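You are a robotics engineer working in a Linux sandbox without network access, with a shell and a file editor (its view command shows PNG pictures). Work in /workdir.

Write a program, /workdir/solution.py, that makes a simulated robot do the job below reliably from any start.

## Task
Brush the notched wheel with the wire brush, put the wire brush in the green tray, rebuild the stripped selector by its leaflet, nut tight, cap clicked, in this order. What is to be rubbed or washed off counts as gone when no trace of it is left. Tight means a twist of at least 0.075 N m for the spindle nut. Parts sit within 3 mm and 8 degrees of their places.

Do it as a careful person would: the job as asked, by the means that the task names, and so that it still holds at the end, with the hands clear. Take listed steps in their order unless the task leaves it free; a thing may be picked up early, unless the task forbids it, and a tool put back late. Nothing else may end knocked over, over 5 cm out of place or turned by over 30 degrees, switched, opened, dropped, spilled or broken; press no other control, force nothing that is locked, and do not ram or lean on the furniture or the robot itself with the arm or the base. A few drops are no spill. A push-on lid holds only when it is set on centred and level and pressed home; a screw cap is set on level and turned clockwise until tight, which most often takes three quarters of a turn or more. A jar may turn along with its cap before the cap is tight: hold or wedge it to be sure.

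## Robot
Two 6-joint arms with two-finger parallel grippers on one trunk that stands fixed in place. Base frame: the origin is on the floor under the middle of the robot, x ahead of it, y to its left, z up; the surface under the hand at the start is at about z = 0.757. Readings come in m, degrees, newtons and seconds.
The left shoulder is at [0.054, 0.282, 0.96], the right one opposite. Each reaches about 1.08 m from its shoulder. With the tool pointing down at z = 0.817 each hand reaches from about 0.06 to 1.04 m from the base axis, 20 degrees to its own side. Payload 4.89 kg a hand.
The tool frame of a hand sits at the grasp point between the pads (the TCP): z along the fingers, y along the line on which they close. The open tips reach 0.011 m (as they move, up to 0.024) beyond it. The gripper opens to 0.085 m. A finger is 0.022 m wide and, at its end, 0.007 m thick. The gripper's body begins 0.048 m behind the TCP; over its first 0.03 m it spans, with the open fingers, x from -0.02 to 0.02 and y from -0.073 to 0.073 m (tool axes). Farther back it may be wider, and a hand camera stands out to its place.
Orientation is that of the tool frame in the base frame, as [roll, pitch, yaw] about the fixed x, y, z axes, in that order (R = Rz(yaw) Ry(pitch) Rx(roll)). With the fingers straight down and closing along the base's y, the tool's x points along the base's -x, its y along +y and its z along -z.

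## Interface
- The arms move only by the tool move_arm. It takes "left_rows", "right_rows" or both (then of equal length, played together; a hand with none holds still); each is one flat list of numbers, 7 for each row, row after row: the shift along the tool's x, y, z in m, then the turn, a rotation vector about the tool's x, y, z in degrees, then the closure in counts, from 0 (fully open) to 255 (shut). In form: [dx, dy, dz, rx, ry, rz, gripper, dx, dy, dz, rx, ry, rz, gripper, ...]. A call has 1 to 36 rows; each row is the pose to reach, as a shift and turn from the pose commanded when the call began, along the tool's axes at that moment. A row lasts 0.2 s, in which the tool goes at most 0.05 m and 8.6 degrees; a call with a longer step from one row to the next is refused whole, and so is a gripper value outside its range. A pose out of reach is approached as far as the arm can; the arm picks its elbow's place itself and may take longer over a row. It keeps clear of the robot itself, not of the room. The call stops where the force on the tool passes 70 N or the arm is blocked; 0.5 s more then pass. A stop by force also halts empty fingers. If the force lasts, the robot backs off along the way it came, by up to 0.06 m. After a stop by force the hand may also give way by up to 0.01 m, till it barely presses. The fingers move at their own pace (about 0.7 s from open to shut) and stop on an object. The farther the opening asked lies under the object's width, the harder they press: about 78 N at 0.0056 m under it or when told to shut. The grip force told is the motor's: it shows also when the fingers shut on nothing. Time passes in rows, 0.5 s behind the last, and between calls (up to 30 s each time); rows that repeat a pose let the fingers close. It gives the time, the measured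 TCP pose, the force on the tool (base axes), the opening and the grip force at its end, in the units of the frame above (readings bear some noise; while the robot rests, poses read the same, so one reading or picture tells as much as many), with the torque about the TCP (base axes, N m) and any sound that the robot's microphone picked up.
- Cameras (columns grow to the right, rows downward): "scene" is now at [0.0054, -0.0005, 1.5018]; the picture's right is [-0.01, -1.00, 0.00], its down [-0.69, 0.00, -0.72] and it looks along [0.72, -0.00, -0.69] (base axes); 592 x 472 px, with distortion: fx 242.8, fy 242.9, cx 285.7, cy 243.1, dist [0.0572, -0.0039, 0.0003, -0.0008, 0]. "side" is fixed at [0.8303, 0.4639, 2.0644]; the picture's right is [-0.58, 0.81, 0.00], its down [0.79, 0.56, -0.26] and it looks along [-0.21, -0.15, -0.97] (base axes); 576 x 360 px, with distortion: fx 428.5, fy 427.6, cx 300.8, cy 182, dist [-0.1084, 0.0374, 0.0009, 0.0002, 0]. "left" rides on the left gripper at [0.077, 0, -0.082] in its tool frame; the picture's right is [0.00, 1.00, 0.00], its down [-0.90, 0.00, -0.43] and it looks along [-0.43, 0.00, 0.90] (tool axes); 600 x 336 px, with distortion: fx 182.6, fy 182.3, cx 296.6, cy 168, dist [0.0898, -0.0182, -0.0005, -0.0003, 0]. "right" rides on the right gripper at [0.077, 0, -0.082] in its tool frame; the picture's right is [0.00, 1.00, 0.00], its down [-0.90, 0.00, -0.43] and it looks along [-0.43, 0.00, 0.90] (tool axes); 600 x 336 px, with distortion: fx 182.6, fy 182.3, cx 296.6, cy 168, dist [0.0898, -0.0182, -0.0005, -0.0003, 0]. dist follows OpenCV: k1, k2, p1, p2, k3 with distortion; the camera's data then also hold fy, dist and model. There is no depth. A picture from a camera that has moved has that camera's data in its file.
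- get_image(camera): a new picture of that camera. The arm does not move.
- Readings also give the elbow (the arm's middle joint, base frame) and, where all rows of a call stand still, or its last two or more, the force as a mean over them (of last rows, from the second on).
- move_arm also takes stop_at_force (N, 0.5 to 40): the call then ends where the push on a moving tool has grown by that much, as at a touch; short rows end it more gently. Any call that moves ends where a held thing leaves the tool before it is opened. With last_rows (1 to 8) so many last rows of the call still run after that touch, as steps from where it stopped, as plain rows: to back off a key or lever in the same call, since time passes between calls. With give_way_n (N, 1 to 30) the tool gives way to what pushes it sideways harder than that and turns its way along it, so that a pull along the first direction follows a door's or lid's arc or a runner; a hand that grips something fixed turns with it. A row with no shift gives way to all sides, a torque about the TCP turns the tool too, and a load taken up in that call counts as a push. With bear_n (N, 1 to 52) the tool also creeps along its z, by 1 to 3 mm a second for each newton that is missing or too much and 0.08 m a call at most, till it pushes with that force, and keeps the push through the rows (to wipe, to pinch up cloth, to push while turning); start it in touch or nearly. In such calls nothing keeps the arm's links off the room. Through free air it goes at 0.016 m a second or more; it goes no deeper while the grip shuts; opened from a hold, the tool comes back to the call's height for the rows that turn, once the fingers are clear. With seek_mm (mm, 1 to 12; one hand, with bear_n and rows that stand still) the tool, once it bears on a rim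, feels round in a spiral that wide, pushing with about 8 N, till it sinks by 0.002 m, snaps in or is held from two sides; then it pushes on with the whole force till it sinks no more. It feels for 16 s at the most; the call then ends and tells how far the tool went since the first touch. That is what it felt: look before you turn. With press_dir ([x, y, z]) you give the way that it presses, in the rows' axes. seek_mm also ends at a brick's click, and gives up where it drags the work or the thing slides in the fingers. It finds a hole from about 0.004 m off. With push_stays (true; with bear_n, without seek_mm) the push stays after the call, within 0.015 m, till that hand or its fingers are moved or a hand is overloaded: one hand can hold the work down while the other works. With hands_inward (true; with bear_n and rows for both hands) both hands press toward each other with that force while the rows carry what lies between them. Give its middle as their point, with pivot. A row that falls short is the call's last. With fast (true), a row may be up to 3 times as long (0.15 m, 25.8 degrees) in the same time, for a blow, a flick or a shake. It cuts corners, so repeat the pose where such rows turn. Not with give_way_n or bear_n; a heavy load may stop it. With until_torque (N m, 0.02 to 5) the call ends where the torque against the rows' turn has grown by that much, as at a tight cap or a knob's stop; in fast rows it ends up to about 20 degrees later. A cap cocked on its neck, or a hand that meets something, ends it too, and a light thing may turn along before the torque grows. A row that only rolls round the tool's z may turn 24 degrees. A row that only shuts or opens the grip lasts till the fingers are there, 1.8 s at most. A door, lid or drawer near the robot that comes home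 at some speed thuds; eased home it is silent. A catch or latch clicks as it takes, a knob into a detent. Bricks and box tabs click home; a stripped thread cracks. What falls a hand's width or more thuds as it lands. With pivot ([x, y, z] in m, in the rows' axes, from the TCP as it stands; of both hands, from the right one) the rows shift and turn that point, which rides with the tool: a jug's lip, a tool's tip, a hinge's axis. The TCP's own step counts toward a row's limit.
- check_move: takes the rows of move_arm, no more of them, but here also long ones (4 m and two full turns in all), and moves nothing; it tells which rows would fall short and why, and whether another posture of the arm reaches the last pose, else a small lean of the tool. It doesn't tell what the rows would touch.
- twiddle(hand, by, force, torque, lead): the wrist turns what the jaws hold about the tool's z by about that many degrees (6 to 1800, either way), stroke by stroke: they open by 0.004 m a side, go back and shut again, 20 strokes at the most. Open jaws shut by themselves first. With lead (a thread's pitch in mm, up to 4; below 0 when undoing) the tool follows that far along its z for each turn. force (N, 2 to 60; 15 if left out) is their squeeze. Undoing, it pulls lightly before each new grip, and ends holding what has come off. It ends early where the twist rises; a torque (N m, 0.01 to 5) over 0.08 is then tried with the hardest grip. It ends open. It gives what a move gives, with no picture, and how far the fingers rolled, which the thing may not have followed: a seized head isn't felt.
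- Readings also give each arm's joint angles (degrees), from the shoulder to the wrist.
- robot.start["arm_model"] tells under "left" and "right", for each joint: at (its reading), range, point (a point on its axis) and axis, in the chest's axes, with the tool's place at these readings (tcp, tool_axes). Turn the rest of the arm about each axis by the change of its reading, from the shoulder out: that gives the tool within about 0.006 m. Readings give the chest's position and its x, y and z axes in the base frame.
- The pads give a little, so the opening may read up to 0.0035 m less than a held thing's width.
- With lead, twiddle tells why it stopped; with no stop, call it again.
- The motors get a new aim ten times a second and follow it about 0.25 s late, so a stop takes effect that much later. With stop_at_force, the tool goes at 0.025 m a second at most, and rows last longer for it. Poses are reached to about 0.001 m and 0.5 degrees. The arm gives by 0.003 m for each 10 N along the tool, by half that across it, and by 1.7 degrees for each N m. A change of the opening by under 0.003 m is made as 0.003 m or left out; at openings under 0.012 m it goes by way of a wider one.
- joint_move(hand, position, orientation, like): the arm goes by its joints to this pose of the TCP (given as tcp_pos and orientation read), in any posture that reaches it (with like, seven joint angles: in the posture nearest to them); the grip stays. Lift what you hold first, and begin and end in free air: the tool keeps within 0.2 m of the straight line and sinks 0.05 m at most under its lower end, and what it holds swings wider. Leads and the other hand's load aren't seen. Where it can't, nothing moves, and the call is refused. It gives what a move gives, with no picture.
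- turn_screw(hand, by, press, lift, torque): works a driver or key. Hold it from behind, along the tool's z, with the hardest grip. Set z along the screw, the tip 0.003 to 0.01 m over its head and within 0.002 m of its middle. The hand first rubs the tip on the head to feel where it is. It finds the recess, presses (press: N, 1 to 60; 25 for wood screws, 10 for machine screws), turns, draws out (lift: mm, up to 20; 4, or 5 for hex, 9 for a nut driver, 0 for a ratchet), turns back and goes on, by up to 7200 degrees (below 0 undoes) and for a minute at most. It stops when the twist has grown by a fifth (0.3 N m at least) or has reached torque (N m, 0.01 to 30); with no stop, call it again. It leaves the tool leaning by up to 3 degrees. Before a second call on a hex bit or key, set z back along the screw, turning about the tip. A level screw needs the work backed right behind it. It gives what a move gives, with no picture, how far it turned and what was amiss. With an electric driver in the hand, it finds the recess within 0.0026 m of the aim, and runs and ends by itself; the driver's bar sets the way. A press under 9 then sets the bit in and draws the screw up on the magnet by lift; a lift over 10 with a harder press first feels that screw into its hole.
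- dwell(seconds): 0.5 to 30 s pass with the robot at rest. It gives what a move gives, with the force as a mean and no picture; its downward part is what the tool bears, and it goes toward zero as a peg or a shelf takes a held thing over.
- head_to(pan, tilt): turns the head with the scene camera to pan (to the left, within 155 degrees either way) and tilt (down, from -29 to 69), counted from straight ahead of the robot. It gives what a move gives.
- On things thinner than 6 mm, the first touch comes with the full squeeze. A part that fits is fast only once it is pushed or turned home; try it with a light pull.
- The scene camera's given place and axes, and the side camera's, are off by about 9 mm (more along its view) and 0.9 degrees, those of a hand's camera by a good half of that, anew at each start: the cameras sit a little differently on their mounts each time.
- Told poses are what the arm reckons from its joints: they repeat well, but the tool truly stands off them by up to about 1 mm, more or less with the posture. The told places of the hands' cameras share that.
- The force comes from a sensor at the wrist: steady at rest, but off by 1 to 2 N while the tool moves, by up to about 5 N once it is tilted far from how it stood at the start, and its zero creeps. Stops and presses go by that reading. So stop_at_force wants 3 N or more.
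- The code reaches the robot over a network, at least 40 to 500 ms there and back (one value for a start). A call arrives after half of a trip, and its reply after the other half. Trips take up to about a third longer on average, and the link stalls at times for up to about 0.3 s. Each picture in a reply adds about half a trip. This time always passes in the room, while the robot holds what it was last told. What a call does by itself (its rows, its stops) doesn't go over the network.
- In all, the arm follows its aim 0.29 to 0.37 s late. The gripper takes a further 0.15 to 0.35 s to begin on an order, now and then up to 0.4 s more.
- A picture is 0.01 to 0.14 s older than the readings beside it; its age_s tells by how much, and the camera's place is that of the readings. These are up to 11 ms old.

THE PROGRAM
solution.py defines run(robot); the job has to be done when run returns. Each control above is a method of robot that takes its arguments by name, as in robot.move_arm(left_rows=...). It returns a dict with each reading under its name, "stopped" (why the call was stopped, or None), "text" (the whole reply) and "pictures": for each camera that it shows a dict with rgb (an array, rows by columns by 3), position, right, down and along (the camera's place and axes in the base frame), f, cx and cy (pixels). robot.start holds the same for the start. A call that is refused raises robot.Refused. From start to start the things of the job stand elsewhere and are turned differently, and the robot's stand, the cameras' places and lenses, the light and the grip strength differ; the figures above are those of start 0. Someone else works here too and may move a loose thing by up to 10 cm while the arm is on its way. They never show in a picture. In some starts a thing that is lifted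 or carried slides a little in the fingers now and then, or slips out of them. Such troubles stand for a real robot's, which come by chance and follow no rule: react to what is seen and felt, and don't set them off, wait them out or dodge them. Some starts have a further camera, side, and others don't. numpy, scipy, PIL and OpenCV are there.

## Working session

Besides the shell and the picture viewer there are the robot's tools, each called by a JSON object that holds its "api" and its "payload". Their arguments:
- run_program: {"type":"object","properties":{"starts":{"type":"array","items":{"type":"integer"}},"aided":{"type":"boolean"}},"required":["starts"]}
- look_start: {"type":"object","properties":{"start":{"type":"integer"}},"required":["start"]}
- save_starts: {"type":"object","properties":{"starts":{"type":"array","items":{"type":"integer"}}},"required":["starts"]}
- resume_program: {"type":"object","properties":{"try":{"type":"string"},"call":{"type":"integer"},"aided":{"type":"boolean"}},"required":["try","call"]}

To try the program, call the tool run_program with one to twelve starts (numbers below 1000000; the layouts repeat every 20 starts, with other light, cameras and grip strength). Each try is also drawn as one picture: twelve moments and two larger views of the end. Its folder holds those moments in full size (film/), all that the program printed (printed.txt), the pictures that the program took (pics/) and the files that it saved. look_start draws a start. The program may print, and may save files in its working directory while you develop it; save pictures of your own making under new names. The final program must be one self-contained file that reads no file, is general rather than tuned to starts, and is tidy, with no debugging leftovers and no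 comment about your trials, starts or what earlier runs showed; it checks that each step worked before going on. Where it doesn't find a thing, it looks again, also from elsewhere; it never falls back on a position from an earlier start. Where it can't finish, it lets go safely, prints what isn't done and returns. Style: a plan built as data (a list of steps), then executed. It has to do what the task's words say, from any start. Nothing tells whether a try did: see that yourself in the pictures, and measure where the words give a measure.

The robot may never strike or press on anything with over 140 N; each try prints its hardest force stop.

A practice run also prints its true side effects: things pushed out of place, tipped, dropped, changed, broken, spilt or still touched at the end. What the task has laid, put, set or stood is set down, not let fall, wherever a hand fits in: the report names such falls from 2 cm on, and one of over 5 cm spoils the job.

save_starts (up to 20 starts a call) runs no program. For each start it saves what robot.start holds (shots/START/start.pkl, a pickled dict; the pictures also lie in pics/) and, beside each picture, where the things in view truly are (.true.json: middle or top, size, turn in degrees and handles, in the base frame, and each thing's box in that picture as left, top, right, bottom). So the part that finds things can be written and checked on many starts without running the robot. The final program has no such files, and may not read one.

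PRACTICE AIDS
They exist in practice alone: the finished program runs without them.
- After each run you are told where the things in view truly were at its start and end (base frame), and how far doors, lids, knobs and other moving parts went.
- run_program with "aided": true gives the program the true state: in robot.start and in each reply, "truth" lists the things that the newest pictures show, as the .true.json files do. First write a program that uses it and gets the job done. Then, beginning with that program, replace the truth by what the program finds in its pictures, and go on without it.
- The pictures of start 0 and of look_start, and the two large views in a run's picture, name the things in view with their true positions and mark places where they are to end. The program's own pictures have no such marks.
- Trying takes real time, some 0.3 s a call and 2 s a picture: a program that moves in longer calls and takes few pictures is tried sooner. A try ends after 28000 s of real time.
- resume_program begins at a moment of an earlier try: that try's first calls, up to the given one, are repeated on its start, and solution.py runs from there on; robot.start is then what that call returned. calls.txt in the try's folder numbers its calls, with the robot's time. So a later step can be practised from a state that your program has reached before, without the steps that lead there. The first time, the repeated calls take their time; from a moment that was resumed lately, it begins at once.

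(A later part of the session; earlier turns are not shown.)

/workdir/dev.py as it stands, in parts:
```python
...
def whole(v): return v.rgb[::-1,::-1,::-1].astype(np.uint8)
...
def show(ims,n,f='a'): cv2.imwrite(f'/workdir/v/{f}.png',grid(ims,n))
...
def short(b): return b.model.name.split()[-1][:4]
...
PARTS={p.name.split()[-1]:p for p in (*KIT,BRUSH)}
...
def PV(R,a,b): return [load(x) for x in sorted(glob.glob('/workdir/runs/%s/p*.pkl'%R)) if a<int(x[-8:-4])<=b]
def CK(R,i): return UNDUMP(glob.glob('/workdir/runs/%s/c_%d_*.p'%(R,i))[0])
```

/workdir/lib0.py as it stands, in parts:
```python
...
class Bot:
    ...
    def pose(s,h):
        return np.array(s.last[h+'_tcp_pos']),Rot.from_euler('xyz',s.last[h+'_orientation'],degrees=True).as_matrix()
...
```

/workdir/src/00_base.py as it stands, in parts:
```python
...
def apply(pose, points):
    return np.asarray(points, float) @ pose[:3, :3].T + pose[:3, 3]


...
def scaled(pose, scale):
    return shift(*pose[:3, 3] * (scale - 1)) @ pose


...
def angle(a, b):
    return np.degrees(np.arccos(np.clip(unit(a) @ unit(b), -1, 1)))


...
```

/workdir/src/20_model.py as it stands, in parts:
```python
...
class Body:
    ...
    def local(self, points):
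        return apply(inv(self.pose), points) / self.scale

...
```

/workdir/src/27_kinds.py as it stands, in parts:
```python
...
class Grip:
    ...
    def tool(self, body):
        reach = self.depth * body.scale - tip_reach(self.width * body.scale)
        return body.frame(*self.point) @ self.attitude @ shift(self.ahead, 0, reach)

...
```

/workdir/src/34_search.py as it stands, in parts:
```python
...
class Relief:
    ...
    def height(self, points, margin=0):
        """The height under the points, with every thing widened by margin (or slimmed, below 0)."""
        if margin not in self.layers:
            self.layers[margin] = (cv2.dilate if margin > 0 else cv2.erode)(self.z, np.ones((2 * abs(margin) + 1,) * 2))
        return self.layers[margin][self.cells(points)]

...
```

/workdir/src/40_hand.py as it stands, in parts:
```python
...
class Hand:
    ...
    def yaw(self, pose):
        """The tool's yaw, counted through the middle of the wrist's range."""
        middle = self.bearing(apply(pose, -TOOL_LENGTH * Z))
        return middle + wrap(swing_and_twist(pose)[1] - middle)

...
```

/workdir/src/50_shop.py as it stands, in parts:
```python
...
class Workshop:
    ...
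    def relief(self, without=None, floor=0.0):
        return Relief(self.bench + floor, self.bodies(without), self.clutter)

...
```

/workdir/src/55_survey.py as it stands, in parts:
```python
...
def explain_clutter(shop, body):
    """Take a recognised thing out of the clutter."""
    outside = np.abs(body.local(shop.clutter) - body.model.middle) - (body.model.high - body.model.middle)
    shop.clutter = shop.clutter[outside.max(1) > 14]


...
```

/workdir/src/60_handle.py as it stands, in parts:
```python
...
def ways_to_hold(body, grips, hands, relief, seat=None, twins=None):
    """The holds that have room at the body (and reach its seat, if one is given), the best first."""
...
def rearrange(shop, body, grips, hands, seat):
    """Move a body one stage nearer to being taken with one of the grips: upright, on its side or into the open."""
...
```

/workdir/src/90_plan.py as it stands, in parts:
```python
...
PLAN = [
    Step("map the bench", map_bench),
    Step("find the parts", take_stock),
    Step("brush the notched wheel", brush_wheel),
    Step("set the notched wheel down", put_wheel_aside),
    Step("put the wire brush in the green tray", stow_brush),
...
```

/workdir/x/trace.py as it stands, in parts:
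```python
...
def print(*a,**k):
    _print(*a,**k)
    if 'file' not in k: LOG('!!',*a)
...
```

```bash
cd /workdir && cat src/55_survey.py src/80_fit.py src/90_plan.py
```

```text
# ---------------------------------------------------------------- looking round

def sight_board(shop):
    """Find the parts board roughly, turning the head if it does not show at once."""
    robot = shop.robot
    views = [View(picture) for name, picture in robot.start["pictures"].items() if name != "side"]
    for pan, tilt in ((0, 50), (25, 45), (-25, 45), (0, 35)):
        pose = find_board(views, shop.bench + 9)
        if pose is not None:
            shop.board, shop.housing = Body(BOARD, pose, shop.scale), Body(HOUSING, pose, shop.scale)
            return
        for hand in shop.hands:
            hand.go(raised(hand.aim, shop.bench + 390 - hand.aim[2, 3]))
            shop.park(hand)
        robot.head_to(pan=pan, tilt=tilt)
        views.append(View(robot.get_image(camera="scene")["pictures"]["scene"]))
    raise Trouble("the parts board is not in sight")


def measure_board(shop, views, growth=0):
    """Fit the board to the views, and its size too if it may grow; the housing goes with it."""
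    board = shop.board.at(raised(shop.board.pose, shop.bench - shop.board.foot))
    board = refine(board, views, np.diag([10, 10, 0, 0, 0, 3, growth]), (14, 12, 9, 6, 4, 3, 2, 2))
    board.pose = raised(board.pose, shop.bench - board.foot)
    housing = board.pose @ inv(shop.board.pose) @ shop.housing.pose
    shop.board, shop.scale = board, board.scale
    shop.move_selector(housing)


def calibrate_hand(shop, hand):
    for aside in (0, 100, -100):
        frame = shop.front @ turn(Z, -90) @ shift(aside - 40 * hand.side, 0, 9)
        found = calibrate(shop.sweep(frame, GRAIN_VIEWS, hand, OVER_LYING), frame[:3, 3] - 9 * Z)
        if found:
            hand.fix = found[0]
            return found[1]
    raise Trouble(f"the {hand.name} camera cannot be calibrated")


def sight_tray(shop, views):
    fit, pose = match_rectangles(views, (700, -100, shop.bench + 6), 750, range(-180, 0, 3),
                                 [(is_green, (-144, 144), (-38, 38), 1.0)])
    if fit > 0.85:
        views = best_views(views, pose[:3, 3], 100, 5)
        trays = [refine(Body(TRAY, pose @ shift(slide, 0, -6), shop.scale), views, np.diag([8, 8, 0, 0, 0, 3, 0]), (8, 6, 4, 3, 2, 2))
                 for slide in range(-24, 25, 8)]
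        shop.tray = max(trays, key=lambda tray: rate(tray, views))
    return fit > 0.85


def map_bench(shop):
    """Find the board and the tray, map the clutter round them and calibrate the hand cameras."""
    sight_board(shop)
    for hand in shop.hands:
        hand.go(hand.within_reach(raised(hand.aim, shop.bench + 390 - hand.aim[2, 3])))
    views = shop.sweep(shop.board.pose, HIGH_VIEWS)
    measure_board(shop, views, growth=3)
    shop.clutter = np.vstack([clutter_points([v for v in views if v.hand is hand], shop.bench + 60) for hand in shop.hands])
    shop.bench = np.mean([calibrate_hand(shop, hand) for hand in sorted(shop.hands, key=lambda h: abs(h.aim[1, 3]))])
    for view in views:
        view.correct(view.hand.fix)
    measure_board(shop, views, growth=3)
    if not sight_tray(shop, views):
        raise Trouble("the green tray is not in sight")


def take_stock(shop):
    """Find the brush and the selector's parts."""
    views = shop.sweep(shop.board.pose, LOW_VIEWS)
    measure_board(shop, views, growth=3)
    shop.housing = refine(shop.housing, best_views(views, shop.housing.middle, 70, 6), LEVEL)
    sight_tray(shop, views)
    shop.loose = [Body(SPINDLE, shop.board.frame(*SPINDLE_STAND), shop.scale)]
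    cloud = clutter_points(views, shop.bench)
    clutter = np.vstack([shop.clutter, cloud[cloud[:, 2] > shop.bench + 15]])
    x, y, _ = shop.board.local(clutter).T
    neighbours = KDTree(clutter).query_ball_point(clutter, 15, return_length=True)
    shop.clutter = clutter[((np.abs(x - 10) > 350) | (y > 100)) & (neighbours > 9)]
    explain_clutter(shop, shop.tray)
    spot_brush(shop, views, cloud)
    spot_parts(shop, views, level_grid(shop.board.pose, *PARTS_AREA, 0, 2))


def explain_clutter(shop, body):
    """Take a recognised thing out of the clutter."""
    outside = np.abs(body.local(shop.clutter) - body.model.middle) - (body.model.high - body.model.middle)
    shop.clutter = shop.clutter[outside.max(1) > 14]


def missing_parts(shop):
    missing = list(KIT)
    for body in (*shop.loose, *shop.fitted, shop.left.load, shop.right.load):
        if body and body.model in missing:
            missing.remove(body.model)
    return missing


def spot_brush(shop, views, cloud):
    """Look closely at the ridges in the cloud until one proves to be the brush."""
    ground, lines = shop.ground(), []
    for line in find_ridges(cloud[cloud[:, 2] > ground.height(cloud, 4) + 6], shop.bench, 220 * shop.scale):
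        if all(length((line - other)[:3, 3]) > 60 for other in lines):
            lines.append(line)
    guesses = [search_along(BRUSH, shop.scale, line, best_views(views, line[:3, 3], 100, 3), ground) for line in lines[:4]]
    for guess in ranked(guesses)[:2]:
        brush = search_along(BRUSH, shop.scale, guess.line, shop.inspect(guess.feelers), ground)
        if brush.likeness > LIKELY:
            shop.loose.append(brush)
            return explain_clutter(shop, brush)


def unknown_lumps(shop, views, grid, least):
    hulls, clutter = [hull for body in shop.bodies() for hull in body.hulls], Relief(shop.bench, (), shop.clutter)
    lumps = find_lumps(views, shop.ground(), grid, hulls[1:], least)
    return [lump for lump in lumps if np.median(clutter.height(lump, 25)) < shop.bench + 45]


def identify(shop, lump):
    """The part that a lump looks most like from close by, or None."""
    parts = [part for part in missing_parts(shop) if len(lump) > 4 * (part.radius - 15)]
    if not parts:
        return None
    middle, ground = lump.mean(0), shop.ground()
    views = shop.inspect(0.7 * lump + 0.3 * middle + 6 * Z, floor=OVER_STANDING if SPINDLE in parts else OVER_LYING)
    close = unknown_lumps(shop, views, level_grid(shift(*middle), (-80, 80), (-80, 80), 0, 2), 0.055)
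    if not any(length(other[:, None] - lump).min() < 3 for other in close):
        return None
    found = search(dict.fromkeys([*parts, NUT, CAP, SPRING]), shop.scale, lump, views, ground)
    return next((levelled(body, views, ground) for body in found if not shop.overlaps(body)), None)


def spot_parts(shop, views, grid):
    """Look closely at whatever lies on the grid until no part is missing."""
    passed, doubtful = [], []
    while missing_parts(shop) and len(passed) < 9:
        lumps = [lump for lump in unknown_lumps(shop, views, grid, 0.035)
                 if all(length(lump.mean(0) - spot) > 12 for spot in passed)]
        if not lumps:
            break
        lump = min(lumps[:max(1, len(missing_parts(shop)) - 2 * len(passed) - 1)], key=lambda lump: lump[0, 1])
        body = identify(shop, lump)
        if body and body.likeness > SURE and body.model in missing_parts(shop):
            shop.loose.append(body)
        else:
            passed.append(lump.mean(0))
            doubtful.append(body)
    for body in ranked(filter(None, doubtful)):
        if body.likeness > LIKELY and body.model in missing_parts(shop) and not shop.overlaps(body):
            shop.loose.append(body)


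def bore_darkness(cap, views):
    """How much darker than its rim the middle of the cap's lower end is; below 0 for a closed end, 0 if unseen."""
    ratios = [np.median(view.colours(cap.world(np.c_[disc(4.8), np.zeros(32)]))[0])
              / (np.median(view.colours(cap.world(np.c_[disc(1.5), np.zeros(32)]))[0]) + 1)
              for view in views if angle(cap.middle - view.eye, cap.pose[:3, 2]) < 68]
    return np.median(ratios) - 1.2 if ratios else 0


def confirm(shop, body):
    """A fresh fit of a body that is believed to lie there, or None."""
    part, ground = body.model, shop.ground()
    views = shop.inspect(body.feelers, floor=OVER_STANDING if part is SPINDLE else OVER_LYING)
    best = on_own_merit(polish(settle(body, views, ground), views, ground), views, ground)
    if best.likeness < (SURE if body.score else 1.4 * SURE) or best.score < 0.8 * body.score:
        around = level_grid(shift(*body.middle), *[(-part.radius - 12, part.radius + 12)] * 2, 0, 6).reshape(-1, 3)
        found = ([search_along(part, shop.scale, body.line, views, ground)] if part is BRUSH
                 else search([part], shop.scale, around, views, ground))
        best = ranked([best] + [other for other in found if not shop.overlaps(other, body)])[0]
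    if part is CAP:
        best = max((best.at(best.pose @ scaled(way, best.scale)) for way in either_way_up(10)), key=lambda cap: bore_darkness(cap, views))
    return levelled(best, views, ground) if best.likeness > LIKELY else None


def locate(shop, part):
    """A loose part as it lies now, or None; if it is not where it was, search round that place and then all over."""
    place = shop.board.pose
    for extent in ("near", "board", "wide", None):
        for body in [body for body in shop.loose if body.model is part][::-1]:
            fresh = confirm(shop, body)
            shop.loose.remove(body)
            if fresh:
                shop.loose.append(fresh)
                return fresh
            place = shop.board.frame(*shop.board.local(body.middle)[:2])
        if extent is None:
            return None
        frame, stations, area = {"near": (place, NEAR_VIEWS, NEAR_AREA), "board": (shop.board.pose, LOW_VIEWS, PARTS_AREA),
                                 "wide": (shop.board.frame(-40, -50, 20), LOW_VIEWS, WIDE_AREA)}[extent]
        views = shop.sweep(frame, stations)
        if stations is LOW_VIEWS:
            measure_board(shop, views)
        if part is BRUSH:
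            spot_brush(shop, views, clutter_points(views, shop.bench))
        else:
            spot_parts(shop, views, level_grid(frame, *area, 0, 2))


def is_still_there(body, view, blockers=()):
    seen = refine(body, [view], np.diag([3, 3, 0, 0, 0, 0, 0]), (2.5, 2, 1.5), blockers)
    return length(seen.middle - body.middle) < 2.3 + body.model.radius / 30 and rate(seen, [view], blockers) > 0.4 * body.score


# ---------------------------------------------------------------- fitting

SELECTOR_TOP = corners((-40, 40), (-30, 30), [62])
THREAD_LEAD, TIGHT, BACKLASH = 1.25, 0.14, 4.5


def check_hold(hand):
    """See that the load has not slid between the pads, and allow for a slight shift."""
    view, held = hand.look(), hand.held
    seen = refine(held, [view], in_plane(hand.pose))
    slide = (seen.middle - held.middle) @ hand.pose[:3, 0]
    if abs(slide) > 2.2 + held.model.radius / 30 or rate(seen, [view]) < 0.11:
        raise Trouble(f"the {held.model.name} has slid in the fingers")
    hand.load = held.at(shift(slide / 2) @ hand.load.pose)


def sight_selector(shop, hand, facing=None, focus=SELECTOR_TOP, floor=OVER_SELECTOR):
    """Measure the housing's place anew, and how far the wheel and the shift arm are turned on it."""
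    for _ in range(3):
        views = shop.inspect(shop.housing.world(focus), hand, floor, facing)
        housing = refine(shop.housing, views, np.diag([5, 5, 0, 0, 0, 3, 0]), (6, 4, 3, 2, 2, 1.5), shop.fitted)
        shop.housing.score = rate(housing, views, shop.fitted)
        if shop.housing.score > 0.2:
            break
        views = shop.sweep(shop.housing.frame(0, 0, 60), NEAR_VIEWS[::2], hand, OVER_SELECTOR)
        area = level_grid(shop.housing.pose, (-115, 115), (-115, 115), 0, 6).reshape(-1, 3)
        for body in search([HOUSING], shop.scale, area, views, Relief(shop.bench, [shop.board]))[:1]:
            shop.move_selector(shift(*body.pose[:3, 3]) @ turn(Z, heading(body.pose[:3, 0])))
    else:
        raise Trouble("the housing is not to be found")
    shop.move_selector(housing.pose)
    for body in shop.fitted:
        if body.model in (ARM, WHEEL):
            others = [other for other in shop.selector if other is not body]
            pivoting = np.r_[np.radians(np.cross(Z, body.middle - body.pose[:3, 3])), Z, 0][None] * 5
            guesses = [body.at(body.pose @ turn(Z, a - twist(shop, body))) for a in (-12, -6, 0, 6, 12)]
            guesses = [refine(guess, views, pivoting, (3, 2, 1.5), others) for guess in guesses]
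            best = max(guesses, key=lambda guess: rate(guess, views, others))
            if rate(best, views, others) * sum(len(best.edges(view, others)[0]) for view in views) > 40:
                body.pose = best.pose
    return views


def twist(shop, body):
    """How far a body is turned against the housing."""
    return heading((inv(shop.housing.pose) @ body.pose)[:3, 0])


def sits(shop, body, views):
    """Whether the views show a fitted body in its place."""
    others = [other for other in shop.selector if other is not body]
    for spin in spins(15, 60) if body.model is NUT else UPRIGHT:
        seen = refine(body.at(body.pose @ spin), views, np.diag([2, 2, 3, 4, 4, 4, 0]), (3, 2, 2, 1.5), others)
        seen.score = rate(seen, views, others, others) * colour_share(seen, views)
        if seen.likeness > 0.55 and length(seen.middle - body.middle) < 2.8:
            return True
    return False


def is_seen_seated(shop, hand):
    """Whether the part fitted last shows in its place, from one side or another."""
    body = shop.fitted[-1]
    focus, bearing = shop.housing.local(body.feelers), hand.bearing(body.middle)
    looks = (sight_selector(shop, hand, bearing + side, focus, OVER_LYING) for side in (0, 120, -120))
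    return any(sits(shop, shop.fitted[-1], views) for views in looks)


def push_home(hand, seat, way, stroke):
    """Push the load along a direction to its seat, from stroke before it.

    If it catches on a rim, feel round; as that would shift the housing when pushing sideways, try again beside then.
    """
    def rest_of_way():
        return (seat - hand.held.pose)[:3, 3] @ way

    def start(aside):
        return hand.holding(shift(*aside - way * stroke) @ seat)

    def creep():
        """Push lightly for as long as the load gets on; tells whether it met anything."""
        before, touched = np.inf, True
        while touched and 1.5 < rest_of_way() < before - 0.5:
            before = rest_of_way()
            touched = hand.touch(shift(*way * (before + 5)) @ hand.aim, force=4 if downward else 3.5)
        return touched

    downward, across = way[2] < -0.5, np.cross(way, Z)
    for aside in 0.7 * np.array([0 * Z] * 2 if downward else [0 * Z, across, -across, -Z, Z]):
        hand.go(start(aside), step=6)
        check_hold(hand)
        hand.go(start(aside))
        for width in (0, 3, 4) if downward else (0,):
            if width:
                hand.feel_round(width)
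            if not creep() and downward:
                break
            if rest_of_way() < 2 + width / 3:
                return
    hand.go(start(aside), step=6)
    raise Trouble(f"the {hand.load.model.name} does not go home")


def put_on(shop, hand, seat, stroke):
    shop.travel(hand, hand.holding(raised(seat, stroke)))
    push_home(hand, seat, -Z, stroke)


def slide_in_arm(shop, hand, seat, stroke):
    """Feel for the floor of the housing's window, and slide the arm along it to the stop."""
    mouth = seat @ shift(0, -stroke)
    shop.travel(hand, hand.holding(mouth @ shift(0, -3, 6)))
    hand.go(hand.holding(raised(mouth, 4)))
    if not hand.touch(hand.holding(raised(mouth, -6)), force=3):
        raise Trouble("the shift arm found no floor")
    floor = (inv(seat) @ hand.held.pose)[2, 3]
    push_home(hand, raised(seat, floor + 1.5), seat[:3, 1], stroke)
    hand.touch(raised(hand.aim, -4), force=3)


def screw_on_nut(shop, hand, seat, stroke):
    """Run the nut down, then tighten it while bearing on it, so that the housing does not turn along."""
    shop.travel(hand, hand.holding(raised(seat, stroke)))
    check_hold(hand)
    hand.go(hand.holding(raised(seat, stroke)))
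    hand.touch(hand.holding(seat))
    rolled = 0
    for _ in range(4):
        reply = hand.twiddle(by=720, force=15, torque=0.05, lead=THREAD_LEAD)
        rolled += float(reply["fingers rolled"])
        if reply["stopped"]:
            break
    if rolled > 3.5 * 360:
        hand.grip(0)
        hand.check_load()
        reply = hand.play([hand.aim @ turn(Z, a) for a in np.linspace(0, 50, 36)], bear_n=12, until_torque=TIGHT)
        if "torque" in (reply["stopped"] or ""):
            return hand.go(hand.aim @ turn(Z, -6), spin=2)
    for _ in range(5):
        if hand.twiddle(by=-720, force=15, lead=-THREAD_LEAD)["stopped"]:
            break
    hand.grip(0)
    raise Trouble("the nut does not run down its thread")


def put_on_lever(shop, hand, seat, stroke):
    """Lower the lever with its roller clear of the wheel, and swing it into the notch, just over the teeth."""
    put_on(shop, hand, seat @ turn(Z, -9), stroke)
    lifted = raised(hand.held.pose, 2.5)
    hand.go(hand.holding(lifted))
    hand.go(hand.holding(lifted @ turn(Z, 8)), spin=2)
    hand.move(hand.holding(lifted @ turn(Z, 14)), spin=0.5, until_torque=0.06)
    hand.touch(raised(hand.aim, -2), force=3)


def put_on_shoe(shop, hand, seat, stroke):
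    """Put the shoe on the pin, and bring the shift arm to the middle with it."""
    arm = shop.mounted(ARM)
    on_pin = arm.frame(*PIN, 9)
    put_on(shop, hand, on_pin, stroke)
    hand.touch(shift(*(seat - on_pin)[:2, 3]) @ hand.aim)
    arm.pose = arm.pose @ turn(Z, -twist(shop, arm))


def plug_in(shop, hand, seat, stroke):
    """Slide an adjuster into its socket, and feel that the socket bears it."""
    shop.travel(hand, hand.holding(seat @ shift(stroke + 2)))
    if hand.gap < 12.7 * shop.scale - 0.6:
        raise Trouble("the cable adjuster has rolled in the fingers")
    push_home(hand, seat, -seat[:3, 0], stroke)
    if not hand.touch(raised(hand.aim, -4), force=3, step=0.5):
        hand.go(hand.holding(seat @ shift(stroke + 2)), step=6)
        raise Trouble("the cable adjuster missed its socket")


def fit(shop, part, seat, grips, method, stroke):
    """Fetch a part and bring it to its seat (in the housing's frame) by the method, which starts stroke before it."""
    seat = scaled(seat, shop.scale)
    body, hold = make_ready(shop, part, grips, shop.hands, shop.housing.pose @ seat)
    hand = hold.hand
    facing = hand.yaw(hold.tool_at(shop.housing.pose @ seat))
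    sight_selector(shop, hand, facing)
    pick(shop, body, hold)
    above = hand.within_reach(hand.holding(shop.housing.pose @ raised(seat, OVER_SELECTOR + 15 - seat[2, 3])))
    if not is_still_there(shop.housing, shop.look_from(hand, above, OVER_LYING), shop.fitted):
        sight_selector(shop, hand, facing)
    try:
        method(shop, hand, shop.housing.pose @ seat, stroke * shop.scale)
    except Trouble:
        if not hand.lost_load or part is NUT:
            raise
    fell = hand.lost_load
    shop.fitted.append(let_go(hand).at(shop.housing.pose @ seat))
    if not is_seen_seated(shop, hand):
        body = shop.fitted.pop()
        if fell:
            shop.loose.append(body)
        if fell or locate(shop, part):
            raise Trouble(f"the {part.name} does not sit in its place")
        # It was felt to go home, and it lies nowhere else.
        shop.fitted.append(body)


def centre_wheel(shop, tolerance):
    """Turn the wheel by its hub until it and the spindle, which has some play in it, stand straight."""
    for _ in range(3):
        wheel = shop.mounted(WHEEL)
        if abs(twist(shop, wheel)) < tolerance:
            return
        holds = ways_to_hold(wheel, WHEEL.carries, shop.hands, shop.relief(without=wheel))
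        if not holds:
            break
        hand, tool = holds[0].hand, holds[0].tool
        shop.travel(hand, raised(tool, STAND_OFF), holds[0].opening)
        if not hand.touch(tool, force=6, step=4):
            hand.grip(holds[0].grip.width * shop.scale - 1.5)
            for beyond in (BACKLASH, 0):
                hand.go(tool @ turn(Z, twist(shop, wheel) + np.sign(twist(shop, wheel)) * beyond), spin=2)
            hand.grip(holds[0].opening)
        hand.go(raised(tool, STAND_OFF), step=6)
        sight_selector(shop, hand)
    raise Trouble("the wheel does not stand straight")



def click_cap(shop):
    """Press on the cap with shut fingers, unless it has clicked already."""
    if any(hand.heard_snap for hand in shop.hands):
        return
    hand = shop.nearer_hand(shop.mounted(CAP).middle)
    sight_selector(shop, hand)
    top = shop.mounted(CAP).world((0, 0, 10))
    tool = pointing(top + tip_reach(0) * Z, hand.bearing(top))
    shop.travel(hand, raised(tool, STAND_OFF), 0)
    hand.go(raised(tool, 8), step=6)
    if hand.touch(raised(tool, -4)):
        hand.press_until_snap(55)
    hand.go(raised(tool, STAND_OFF), step=6)
    if not hand.heard_snap:
        raise Trouble("the cap did not click")

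# ---------------------------------------------------------------- the plan

Step = namedtuple("Step", "title action details", defaults=[{}])
ADJUSTER_GRIPS = [Grip((7, 0, 0), 180, 12.7, ahead=6.5)]

PLAN = [
    Step("map the bench", map_bench),
    Step("find the parts", take_stock),
    Step("brush the notched wheel", brush_wheel),
    Step("set the notched wheel down", put_wheel_aside),
    Step("put the wire brush in the green tray", stow_brush),
    Step("slide in the shift arm", fit, dict(
        part=ARM, seat=shift(0, 0, 25), method=slide_in_arm, stroke=36,
        grips=[Grip((0, -42, 4.5), 90, 12, depth=3)])),
    Step("put in the spindle", fit, dict(
        part=SPINDLE, seat=shift(0, 0, 25), method=put_on, stroke=42,
        grips=[Grip((0, 0, 51), 90, 8.2, depth=6)])),
    Step("put on the notched wheel", fit, dict(
        part=WHEEL, seat=shift(0, 0, 65.5), method=put_on, stroke=30, grips=WHEEL_GRIPS)),
    Step("screw the nut tight", fit, dict(
        part=NUT, seat=shift(0, 0, 83.5) @ turn(Z, 90), method=screw_on_nut, stroke=12,
        grips=[Grip((0, 0, 5.5), 0, 12.9)])),
    Step("turn the wheel back to its middle notch", centre_wheel, dict(tolerance=2.5)),
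    Step("put on the spring", fit, dict(
        part=SPRING, seat=shift(*POST, 62.5) @ turn(Z, -31), method=put_on, stroke=32,
        grips=[Grip((0, 0, 9), 0, 12.8, depth=4, ahead=3), Grip((0, 0, 9), 180, 12.8, depth=4, ahead=-3)])),
    Step("put on the detent lever", fit, dict(
        part=LEVER, seat=shift(*POST, 75.3), method=put_on_lever, stroke=19,
        grips=[Grip((0, 0, 5), 97, 14, lean, depth=3, ahead=2) for lean in (-18, 0, 18)])),
    Step("put on the cap", fit, dict(
        part=CAP, seat=shift(*POST, 85) @ turn(Z, 90), method=put_on, stroke=10,
        grips=[Grip((0, 0, 5.5), 0, 13.9)])),
    Step("press the cap until it clicks", click_cap),
    Step("put on the brass shoe", fit, dict(
        part=SHOE, seat=shift(*PIN, 34), method=put_on_shoe, stroke=14,
        grips=[Grip((0, 0, 5.5), 90, 18, ahead=5)])),
    *[Step(f"plug in the {which} cable adjuster", fit, dict(
        part=ADJUSTER, seat=shift(*socket) @ turn(X, 30), method=plug_in, stroke=18, grips=ADJUSTER_GRIPS))
      for which, socket in zip(("back", "front"), SOCKETS)],
    Step("see that the wheel still stands straight", centre_wheel, dict(tolerance=5)),
    Step("see that the wire brush is still in the green tray", stow_brush),
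]
ATTEMPTS = 7


def empty_hands(shop):
    for hand in sorted(shop.hands, key=lambda hand: not hand.lost_load):
        empty_hand(shop, hand)


def carry_out(shop, step):
    """Do a step, starting it afresh with empty hands after any trouble; tells whether it got done."""
    for attempt in range(ATTEMPTS):
        try:
            if attempt:
                empty_hands(shop)
            step.action(shop, **step.details)
            return True
        except (Trouble, shop.robot.Refused) as trouble:
            print(f"{step.title}: {trouble}")
    return False


def withdraw(shop):
    empty_hands(shop)
    for hand in shop.hands:
        shop.park(hand)


def run(robot):
    shop = Workshop(robot)
    undone = list(itertools.dropwhile(lambda step: carry_out(shop, step), PLAN))
    carry_out(shop, Step("withdraw the hands", withdraw))
    print("Not done: " + "; ".join(step.title for step in undone) if undone else "All steps are done.")
```

```bash
cd /workdir && grep -n "class Relief" -A60 src/*.py | cut -d- -f3- | head -90; cat > t.py <<'E'
from dev import *
shop=CK('031_start14',10)
if isinstance(shop,tuple): print([type(x) for x in shop]); shop=shop[0]
b=[b for b in shop.loose if b.model.name=='lever spring'][0]
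print(b.pose, shop.bench, shop.scale)
print([(short(x),shop.board.local(x.middle)) for x in shop.loose])
rel=shop.relief(without=b)
g=np.array([[apply(shop.board.pose,(x,y,0)) for x in range(-400,-260,5)] for y in range(60,-80,-5)])
print(np.round(rel.height(g.reshape(-1,3),0).reshape(g.shape[:2])-shop.bench).astype(int))
V=PV('031_start14',616,626)
show([whole(v) for v in V],2)
E
python3 t.py
```

```text
src/34_search.py:4:class Relief:
    """The height of everything on the bench, in cells of 1 mm."""

    CORNER, SHAPE = np.array([150, -1000]), (1100, 1900)

    def __init__(self, floor, bodies=(), clutter=()):
        self.z = np.full(self.SHAPE, floor, np.float32)
        self.bodies, self.layers = bodies, {}
        if len(clutter):
            self.add(clutter)
            self.z = cv2.dilate(self.z, np.ones((9, 9)))
        for body in bodies:
            self.add(body.world(body.model.skin))
        self.z = cv2.morphologyEx(self.z, cv2.MORPH_CLOSE, np.ones((3, 3)))

    def cells(self, points):
        return tuple(np.clip(points[..., i] - self.CORNER[i] + 0.5, 0, self.SHAPE[i] - 1).astype(np.int32) for i in (0, 1))

    def add(self, points):
        np.maximum.at(self.z, self.cells(points), points[:, 2].astype(np.float32))

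    def height(self, points, margin=0):
        """The height under the points, with every thing widened by margin (or slimmed, below 0)."""
        if margin not in self.layers:
            self.layers[margin] = (cv2.dilate if margin > 0 else cv2.erode)(self.z, np.ones((2 * abs(margin) + 1,) * 2))
        return self.layers[margin][self.cells(points)]

    def lift(self, points, margin=-1):
        """How far each set of points has to rise to rest on what lies under it."""
        return (self.height(points, margin) - points[..., 2]).max(-1)

    def rested(self, body):
        return body.at(raised(body.pose, self.lift(body.feelers)))


def best_views(views, point, radius, count):
    merit = [view.shows(point, radius) ** 2 / length(view.eye - point) for view in views]
    return [views[i] for i in np.argsort(merit)[::-1][:count] if merit[i] > 0.4 * max(merit)]


def uncovered(view, prisms):
    """The pixels that show neither the fingers nor these prisms (given by their vertices)."""
    free = view.free.copy()
    for vertices in prisms:
        if ((vertices - view.eye) @ view.pose[:3, 2]).min() > 20:
            cv2.fillConvexPoly(free, cv2.convexHull(np.round(view.project(vertices)).astype(np.int32)), 0)
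    return cv2.erode(free, np.ones((7, 7)))


def disagreement(views, relief, grid, prisms):
    """How much the views differ on the ground at the grid's points: they do where something lies there."""
    details, weights = [], []
    upper = grid[..., 2] > grid[..., 2].min() + 4
    for view in views:
        pixels, rays = view.project(grid), view.eye - grid
        seen = (sample(uncovered(view, prisms), pixels, cv2.INTER_NEAREST) > 0) & (length(rays) < 360)
        for rise in (1, 3, 6):
            seen &= relief.height(grid + rays * rise / rays[..., 2:]) < grid[..., 2] + rise
        logs, detail = np.log(sample(view.rgb, pixels) + 20), 0
        for level in (upper, ~upper):
            mask = (seen & level).astype(np.float32)[..., None]
[[  1.     0.05   0.   727.61]
 [ -0.05   1.    -0.   386.1 ]
 [ -0.     0.     1.   753.75]
 [  0.     0.     0.     1.  ]] 753.9266756775696 0.9448252444098846
[('adju', array([270.31, -99.18,   5.01])), ('adju', array([205.46, -99.68,   5.01])), ('cap', array([-233.19,  -66.38,    4.51])), ('spri', array([-332.55,  -13.06,   -2.69])), ('leve', array([-338.27,  -77.84,   -1.99])), ('shoe', array([-174.74,  -71.46,    4.51])), ('brus', array([553.83, -63.35,   9.52]))]
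[[282 276 267   0   0   0   0   0   0   0   0   0   0   0   0   0   0   0   0   0   0   0   0   0   0   0   0   0]
 [274 270 267   0   0   0   0   0   0   0   0   0   0   0   0   0   0   0   0   0   0   0   0   0   0   0   0   0]
 [268 266 260   0   0   0   0   0   0   0   0   0   0   0   0   0   0   0   0   0   0   0   0   0   8   8   8   8]
 [247 257 257   0   0   0   0   0   0   0   0   0   0   0   0   0   0   0   0   0   0   0   0   0   8   8   8   8]
 [245 244 244   0   0   0   0   0   0   0   0   0   0   0   0   0   0   0   0   0   0   0   0   0   8   8   8   8]
 [240 239 233   0   0   0   0   0   0   0   0   0   0   0   0   0   0   0   0   0   0   0   0   0   8   8   8   8]
 [230 230 220 209   0   0   0   0   0   0   0   0   0   0   0   0   0   0   0   0   0   0   0   0   8   8   8   8]
 [217 220 220 209   0   0   0   0   0   0   0   0   0   0   0   0   0   0   0   0   0   0   0   0   8   8   8   8]
 [215 215 211 188   0   0   0   0   0   0   0   0   0   0   0   0   0   0   0   0   0   0   0   0   8   8   8   8]
 [207 209 209 192 192   0   0   0   0   0   0   0   0   0   0   0   0   0   0   0   0   0   0   0   8   8   8   8]
 [203 203 198 192 192   0   0   0   0   0   0   0   0   0   0   0   0   0   0   0   0   0   0   0   8   8   8   8]
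 [189 191 191 184 178   0   0   0   0   0   0   0   0   0   0   0   0   0   0   0   0   0   0   0   8   8   8   8]
 [173 187 187 178 178   0   0   0   0   0   0   0   0   0   0   0   0   0   0   0   0   0   0   0   8   8   8   8]
 [167 166 168 159 149   0   0   0   0   0   0   0   0   0   0  16  16   0   0   0   0   0   0   0   8   8   8   8]
 [164 162 162 156 137 129   0   0   0   0   0   0   0   0   0  16  16   0   0   0   0   0   0   0   8   8   8   8]
 [159 158 157 149 135 129   0   0   0   0   0   0   0   0   0  15  15   0   0   0   0   0   0   0   8   8   8   8]
 [153 151 151 142 134 127   0   0   0   0   0   0   0   0   0   0   0   0   0   0   0   0   0   0   8   8   8   8]
 [128 137 137 136 133 126 117   0   0   0   0   0   0   0   0   0   0   0   0   0   0   0   0   0   8   8   8   8]
 [128 125 134 132 132 125 117   0   0   0   0   0   0   0   0   0   0   0   0   0   0   0   0   0   8   8   8   8]
 [119 116 116 121 123 123 117   0   0   0   0   0   0   0   0   0   0   0   0   0   0   0   0   0   8   8   8   8]
 [110 109 103 103 101  94  91   0   0   0   0   0   0   0   0   0   0   0   0   0   0   0   0   0   8   8   8   8]
 [103 103 103 100  99  88   0   0   0   0   0   0   0   0   0   0   0   0   0   0   0   0   0   0   8   8   8   8]
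 [100  97  99  98  95  86  82   0   0   0   0   0   0   0   0   0   0   0   0   0   0   0   0   0   8   8   8   8]
 [  0   0  78  78   0  80  80   0   0   0   0   0   0   0   0   0   0   0   0   0   0   0   0   0   8   8   8   8]
 [  0   0   0   0   0   0   0   0   0   0   0   0   0   0  10  11   0   0   0   0   0   0   0   0   8   8   8   8]
 [  0   0   0  40  41  41   0   0   0   0   0   0   0  10   0  12   0   0   0   0   0   0   0   0   8   8   8   8]
 [ 54  55  55  52  42  43  42   0   0   0   0   0   0   0  13  13  10  11   0   0   0   0   0   0   8   8   8   8]
 [ 54  55  55  52  42  43  43   0   0   0   0   0   0   0   0   0  11  12  13   0   0   0   0   0   8   8   8   8]]
```

View /workdir/v/a.png

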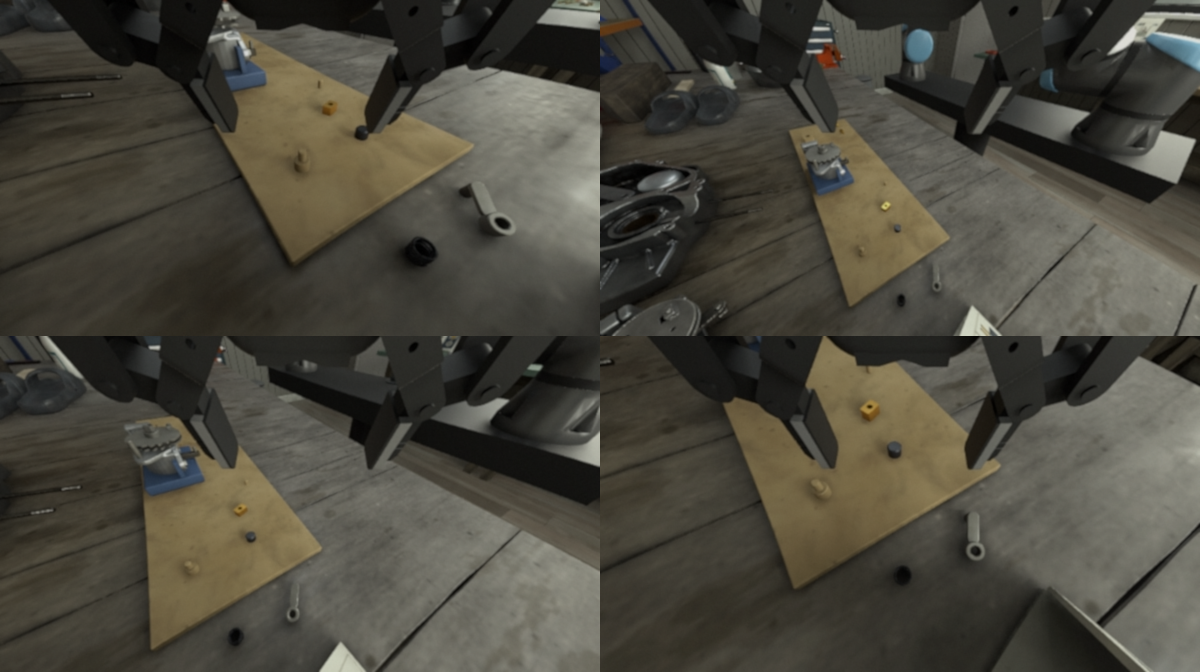

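```bash
cd /workdir && cat > t.py <<'E'
from dev import *
shop=CK('031_start14',10)
for name,step in (('lever spring',10),('detent lever',11)):
    b=[b for b in shop.loose if b.model.name==name][0]
    b.model=PARTS[name.split()[-1]]
    d=PLAN[step].details
    seat=shop.housing.pose@scaled(d['seat'],shop.scale)
    n=len(shop.clutter)
    for k in range(2):
        H=ways_to_hold(b,d['grips'],shop.hands,shop.relief(without=b),seat)
        print(name,k,len(H),[(round(h.cost),h.hand.name,round(h.hand.yaw(h.tool))) for h in H[:8]], len(ways_to_hold(b,b.model.carries,shop.hands,shop.relief(without=b))))
        explain_clutter(shop,b)
    print(n,len(shop.clutter))
E
python3 t.py; cat src/70_brush.py; cat src/32_clutter.py
```

```text
lever spring 0 0 [] 4
lever spring 1 0 [] 356
39631 39625
detent lever 0 0 [] 48
detent lever 1 0 [] 48
39625 39625

# ---------------------------------------------------------------- brushing

WHEEL_GRIPS = [Grip((0, 0, 14.5), yaw, 22, cost=abs(yaw) / 4) for yaw in (-18, -33, -48)]
BRUSH_GRIPS = [Grip((60, 0, 22), yaw, 18, depth=10) for yaw in (0, 180)]
BRISTLES, STROKE = 70.0, 22.0


def over_tray(shop, hand):
    """The pose of the held brush on the tray's floor, turned the way that suits the hand."""
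    poses = [shop.tray.frame(0, 0, 4) @ spin for spin in spins(180)]
    return min(poses, key=lambda pose: hand.strain(hand.holding(pose)))


def wait_over_tray(shop, hand):
    shop.travel(hand, hand.within_reach(hand.holding(raised(over_tray(shop, hand), 25))))


def brushing_poses(shop, holder, brusher):
    """The wheel's pose for brushing, low over the bench, and the brush's pose on its rim."""
    relief, side = shop.relief(), holder.side
    bristles_ahead = turn(Z, 0 if brusher.load.pose[0, 0] < 0 else 180)
    for height, back, aside in itertools.product(range(50, 200, 15), (30, 60, 0, 90, -30), (0, 60, -60)):
        wheel = shop.front @ shift(back, aside, height) @ turn(X, -45 * side) @ turn(Z, 90 * side)
        rim = holder.load.at(wheel).frame(-38.5, 0, 5) @ turn(Z, -90 * side) @ turn(X, 90 * side)
        brush = rim @ bristles_ahead @ shift(-BRISTLES * shop.scale)
        strokes = [brush @ shift(way * STROKE) for way in (-1, 1)]
        if (all(holder.is_clear(holder.holding(wheel @ turn(Z, a)), relief, holder.gap) for a in NOTCHES[::2])
                and all(brusher.is_clear(brusher.holding(pose), relief, brusher.gap) for pose in strokes)
                and min(apply(pose, BRUSH.vertices)[:, 0].min() for pose in strokes) > 250):
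            return wheel, brush
    raise Trouble("there is no room for brushing")


def dirty_notches(holder):
    """The notches of the held wheel whose rims look darker than the metal further in."""
    view = holder.look()
    wheel = refine(holder.held, [view], in_plane(holder.pose, turning=3), (2.5, 2, 1.5))

    def lightness(degrees, radii):
        points = [turn(Z, degrees + d)[:3, :3] @ (-radius, 0, 10) for d in (-1, 0, 1) for radius in radii]
        return view.colours(wheel.world(points))[0].mean()

    return [notch for notch in NOTCHES
            if any(lightness(notch + d, (33.5, 34.5)) < 0.85 * lightness(notch + d, (28, 29)) for d in (-4, 4))]


def scrub(brusher, brush):
    """Rub the bristles to and fro over the rim with a steady push."""
    def tool(along, height):
        return brusher.holding(brush @ shift(along, 0, height))

    brusher.go(tool(0, 6))
    if not brusher.touch(tool(0, -10), step=1.5):
        brusher.go(tool(0, 15))
        raise Trouble("the bristles missed the wheel")
    for _ in range(2):
        height = (inv(brush) @ brusher.held.pose)[2, 3]
        brusher.play([tool(STROKE * np.sin(row * np.pi / 3), height) for row in range(1, 37)], bear_n=5)
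        brusher.check_load()
    brusher.go(tool(0, 15))


def brush_wheel(shop):
    brusher = shop.nearer_hand(shop.tray.middle)
    holder = shop.other(brusher)
    make_ready(shop, WHEEL, WHEEL_GRIPS, [holder])
    fetch(shop, BRUSH, BRUSH_GRIPS, [brusher])
    wait_over_tray(shop, brusher)
    fetch(shop, WHEEL, WHEEL_GRIPS, [holder])
    wheel, brush = brushing_poses(shop, holder, brusher)
    shop.travel(holder, holder.holding(wheel))
    ready = brusher.holding(brush @ shift(0, 0, 20))
    aside = shift(*170 * brusher.side * shop.front[:3, 1]) @ ready
    shop.travel(brusher, aside)
    notches = dirty_notches(holder) or NOTCHES
    try:
        for _ in range(4):
            check_hold(holder)
            brusher.go(ready)
            for notch in notches:
                holder.go(holder.holding(wheel @ turn(Z, -notch)))
                scrub(brusher, brush)
            brusher.go(ready, aside)
            holder.go(holder.holding(wheel))
            notches = dirty_notches(holder)
            if not notches:
                break
    finally:
        brusher.move(aside)
    if notches:
        raise Trouble("some crust is left on the wheel")


def put_wheel_aside(shop):
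    loaded = {hand.load.model: hand for hand in shop.hands if hand.load}
    if BRUSH in loaded:
        wait_over_tray(shop, loaded[BRUSH])
    if WHEEL in loaded:
        empty_hand(shop, loaded[WHEEL])


def brush_is_stowed(shop):
    brush = locate(shop, BRUSH)
    return brush and np.all(np.abs(shop.tray.local(brush.world(BRUSH.vertices))) < (148, 38, 42))


def stow_brush(shop):
    hand = next((hand for hand in shop.hands if hand.load), None)
    if not hand and brush_is_stowed(shop):
        return
    hand = hand or fetch(shop, BRUSH, BRUSH_GRIPS, [shop.nearer_hand(shop.tray.middle)])
    if not sight_tray(shop, shop.inspect(shop.tray.feelers, hand)):
        raise Trouble("the green tray is not in sight")
    check_hold(hand)
    set_down(shop, hand, over_tray(shop, hand))
    if not brush_is_stowed(shop):
        raise Trouble("the brush does not lie in the tray")

def depth_points(view, others):
    """A point in space for every second pixel (NaN where unsure), by sweeping through depths."""
    def grey(v):
        return blur(np.log(v.rgb.mean(2) + 20), 1.0)

    def mean(image):
        return cv2.blur(image, (5, 5))

    pixels = np.stack(np.meshgrid(*[np.arange(0, n, 2) for n in view.free.shape[::-1]]), -1)
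    rays = unit(view.local_rays(pixels) @ view.pose[:3, :3].T)
    here = sample(grey(view), pixels) - 4
    spread = mean(here ** 2) - mean(here) ** 2
    greys = [grey(other) - 4 for other in others]
    nearness = np.linspace(1 / 800, 1 / 130, 90)
    coarse = cv2.resize(rays, None, fx=0.25, fy=0.25, interpolation=cv2.INTER_AREA)

    def match(near, other, image):
        there = cv2.resize(other.project(view.eye + coarse / near).astype(np.float32), here.shape[::-1])
        warped = sample(image, there)
        both = mean(here * warped) - mean(here) * mean(warped)
        return other.sees(there) * (2 * both) / (spread + mean(warped ** 2) - mean(warped) ** 2 + 1e-4)

    fits = np.array([np.sort([match(near, *pair) for pair in zip(others, greys)], 0)[-2:].mean(0) for near in nearness])
    best = fits.argmax(0).astype(np.int8)
    rival = fits.max(0, initial=0, where=np.abs(np.arange(len(fits), dtype=np.int8)[:, None, None] - best) > 4)
    sure = (fits.max(0) > 0.7) & (1 - fits.max(0) < 0.7 * (1 - rival)) & view.sees(pixels)
    return np.where(sure[..., None], view.eye + rays / nearness[best][..., None], np.nan)


def clutter_points(views, bench):
    """Points on whatever stands about, on which several views agree."""
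    if len(views) < 3:
        return np.zeros((0, 3))
    clouds = []
    for view in views:
        others = sorted((v for v in views if length(v.eye - view.eye) > 40), key=lambda v: length(v.eye - view.eye))
        clouds.append(depth_points(view, others[:4]).astype(np.float32))
    points = np.vstack([cloud[cloud[..., 2] > bench + 6 + (length(cloud - view.eye) / 140) ** 2]
                        for view, cloud in zip(views, clouds)])
    agree, deny = 0, 0
    for view, cloud in zip(views, clouds):
        pixels, distance = view.project(points), length(points - view.eye)
        beyond = np.where(view.sees(pixels), length(sample(cloud, pixels / 2, cv2.INTER_NEAREST) - view.eye) / distance, 0)
        agree += np.abs(beyond - 1) < 0.025
        deny += beyond > 1.12
    return points[(agree >= 3) & (deny < agree - 1)]
```

```bash
cd /workdir && cat cov.py | head -50; cat > t.py <<'E'
from dev import *
import dev
shop=CK('031_start14',10)
class Got(Exception): pass
def pk(shop,body,hold): 
    print('pick',hold.hand.name,'lean',angle(hold.tool[:3,2],-Z),hold.tool[:3,2],'open',hold.opening,'cost',hold.cost)
def sd(shop,hand,pose): print('set',pose)
dev.pick=pk; dev.set_down=sd
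for name,step in (('lever spring',10),('detent lever',11)):
    b=[b for b in shop.loose if b.model.name==name][0]
    b.model=PARTS[name.split()[-1]]
    d=PLAN[step].details
    seat=shop.housing.pose@scaled(d['seat'],shop.scale)
    explain_clutter(shop,b)
    t=time.time()
    rearrange(shop,b,d['grips'],shop.hands,seat); print(time.time()-t)
E
python3 t.py
```

```text
# offline coverage of regrasp planning
exec(open('dev.py').read())
shop=CK('026_start3',10);rng=np.random.default_rng(int(os.environ.get('S',0)));shop.loose=[b for b in shop.loose if b.model is BRUSH]
c=shop.board.local(shop.clutter);shop.clutter=shop.clutter[((np.abs(c[:,0]-10)>350)|(c[:,1]>100))&(KDTree(shop.clutter).query_ball_point(shop.clutter,15,return_length=True)>9)]
G={s.details['part']:(s.details['grips'],shop.hands,shop.housing.pose@scaled(s.details['seat'],shop.scale)) for s in PLAN if 'part' in s.details};G[BRUSH]=(BRUSH_GRIPS,[shop.right],None)
out=[]
def locate(shop,part): return next(b for b in shop.loose if b.model is part)
def pick(shop,body,hold):
    hold.hand.load=hold.body.at(inv(hold.tool)@hold.body.pose);hold.hand.gap=hold.grip.width;hold.hand.reply={'stopped':None};shop.loose.remove(body);out.append('%s w%g c%.0f t%.0f'%(hold.hand.name[0],hold.grip.width,hold.cost,angle(hold.tool[:3,2],-Z)))
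def set_down(shop,hand,pose):
    t=hand.holding(pose);out.append('>t%.0f d%.0f;'%(angle(t[:3,2],-Z),max(0,-hand.clearance(t,hand.gap,shop.relief(),0))));b=hand.load.at(pose);hand.load=None
    if b.model is LEVER and abs(pose[2,2])<.1: b=shop.ground().rested(b.at(pose@turn(Z,5.5*np.sign(-pose[2,0]))))
    shop.loose.append(b)
def pass_over(shop,giver,grip,pose):
    t=shop.other(giver);b=giver.load.at(pose);t.load=b.at(inv(grip.tool(b))@pose);t.gap=grip.width;t.reply={'stopped':None};giver.load=None;out.append('PASS');return t
A=ALONG_LEVER[0]
O={'lever':[turn(X,-18)@A,turn(Y,90)@turn(Z,5.5)@A,turn(Y,-90)@turn(Z,-5.5)@A,turn(X,12)@turn(Y,180)@A],'arm':[np.eye(4),turn(Y,90)@turn(Z,6),turn(X,-8)@turn(Y,180)],'spindle':[LYING,LYING@turn(Z,60)],'shoe':[FRONT,LYING],'nut':[FRONT],'cap':[FRONT,turn(X,180)],'spring':[FRONT],'adjuster':[np.eye(4),LYING],'wheel':[turn(X,180)],'brush':turns(X,(90,-90))}
for n in sys.argv[1:]:
  p=PARTS[n]
  for i,o in enumerate(O[n]):
    for where in os.environ.get('WH','free edge').split():
        b=Body(p,shop.board.frame(rng.uniform(-250,250),-100 if p is not BRUSH else -230)@turn(Z,rng.uniform(0,360) if p is not BRUSH else 10)@o@shift(*-p.middle),shop.scale)
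        if where=='edge': b=b.at(shift(*shop.board.pose[:3,1]*(-145.5-shop.board.local(b.feelers)[:,1].max())*shop.scale)@b.pose)
        b=b.at(raised(b.pose,shop.ground().lift(b.world(p.skin))));shop.loose=[b];out.clear();t0=time.time();shop.left.load=shop.right.load=None
        try: make_ready(shop,p,*G[p]);out.append('OK')
        except Trouble as e: out.append('!!'+str(e))
        print(n,i,where,*out,'%.0fs'%(time.time()-t0),flush=True)
pick left lean 9.99999999999994 [ 0.13  0.12 -0.98] open 20.093763128446525 cost 20.880191643523176
set [[  0.83   0.56   0.   487.96]
 [ -0.56   0.83   0.     4.08]
 [  0.     0.     1.   753.74]
 [  0.     0.     0.     1.  ]]
4.715332746505737
pick left lean 12.848034588009503 [ 0.1   0.2  -0.97] open 21.227553421738385 cost 20.891631765714372
set [[ -0.66   0.71   0.25 496.06]
 [ -0.75  -0.63  -0.17  -2.7 ]
 [  0.04  -0.31   0.95 755.96]
 [  0.     0.     0.     1.  ]]
0.5782046318054199
```

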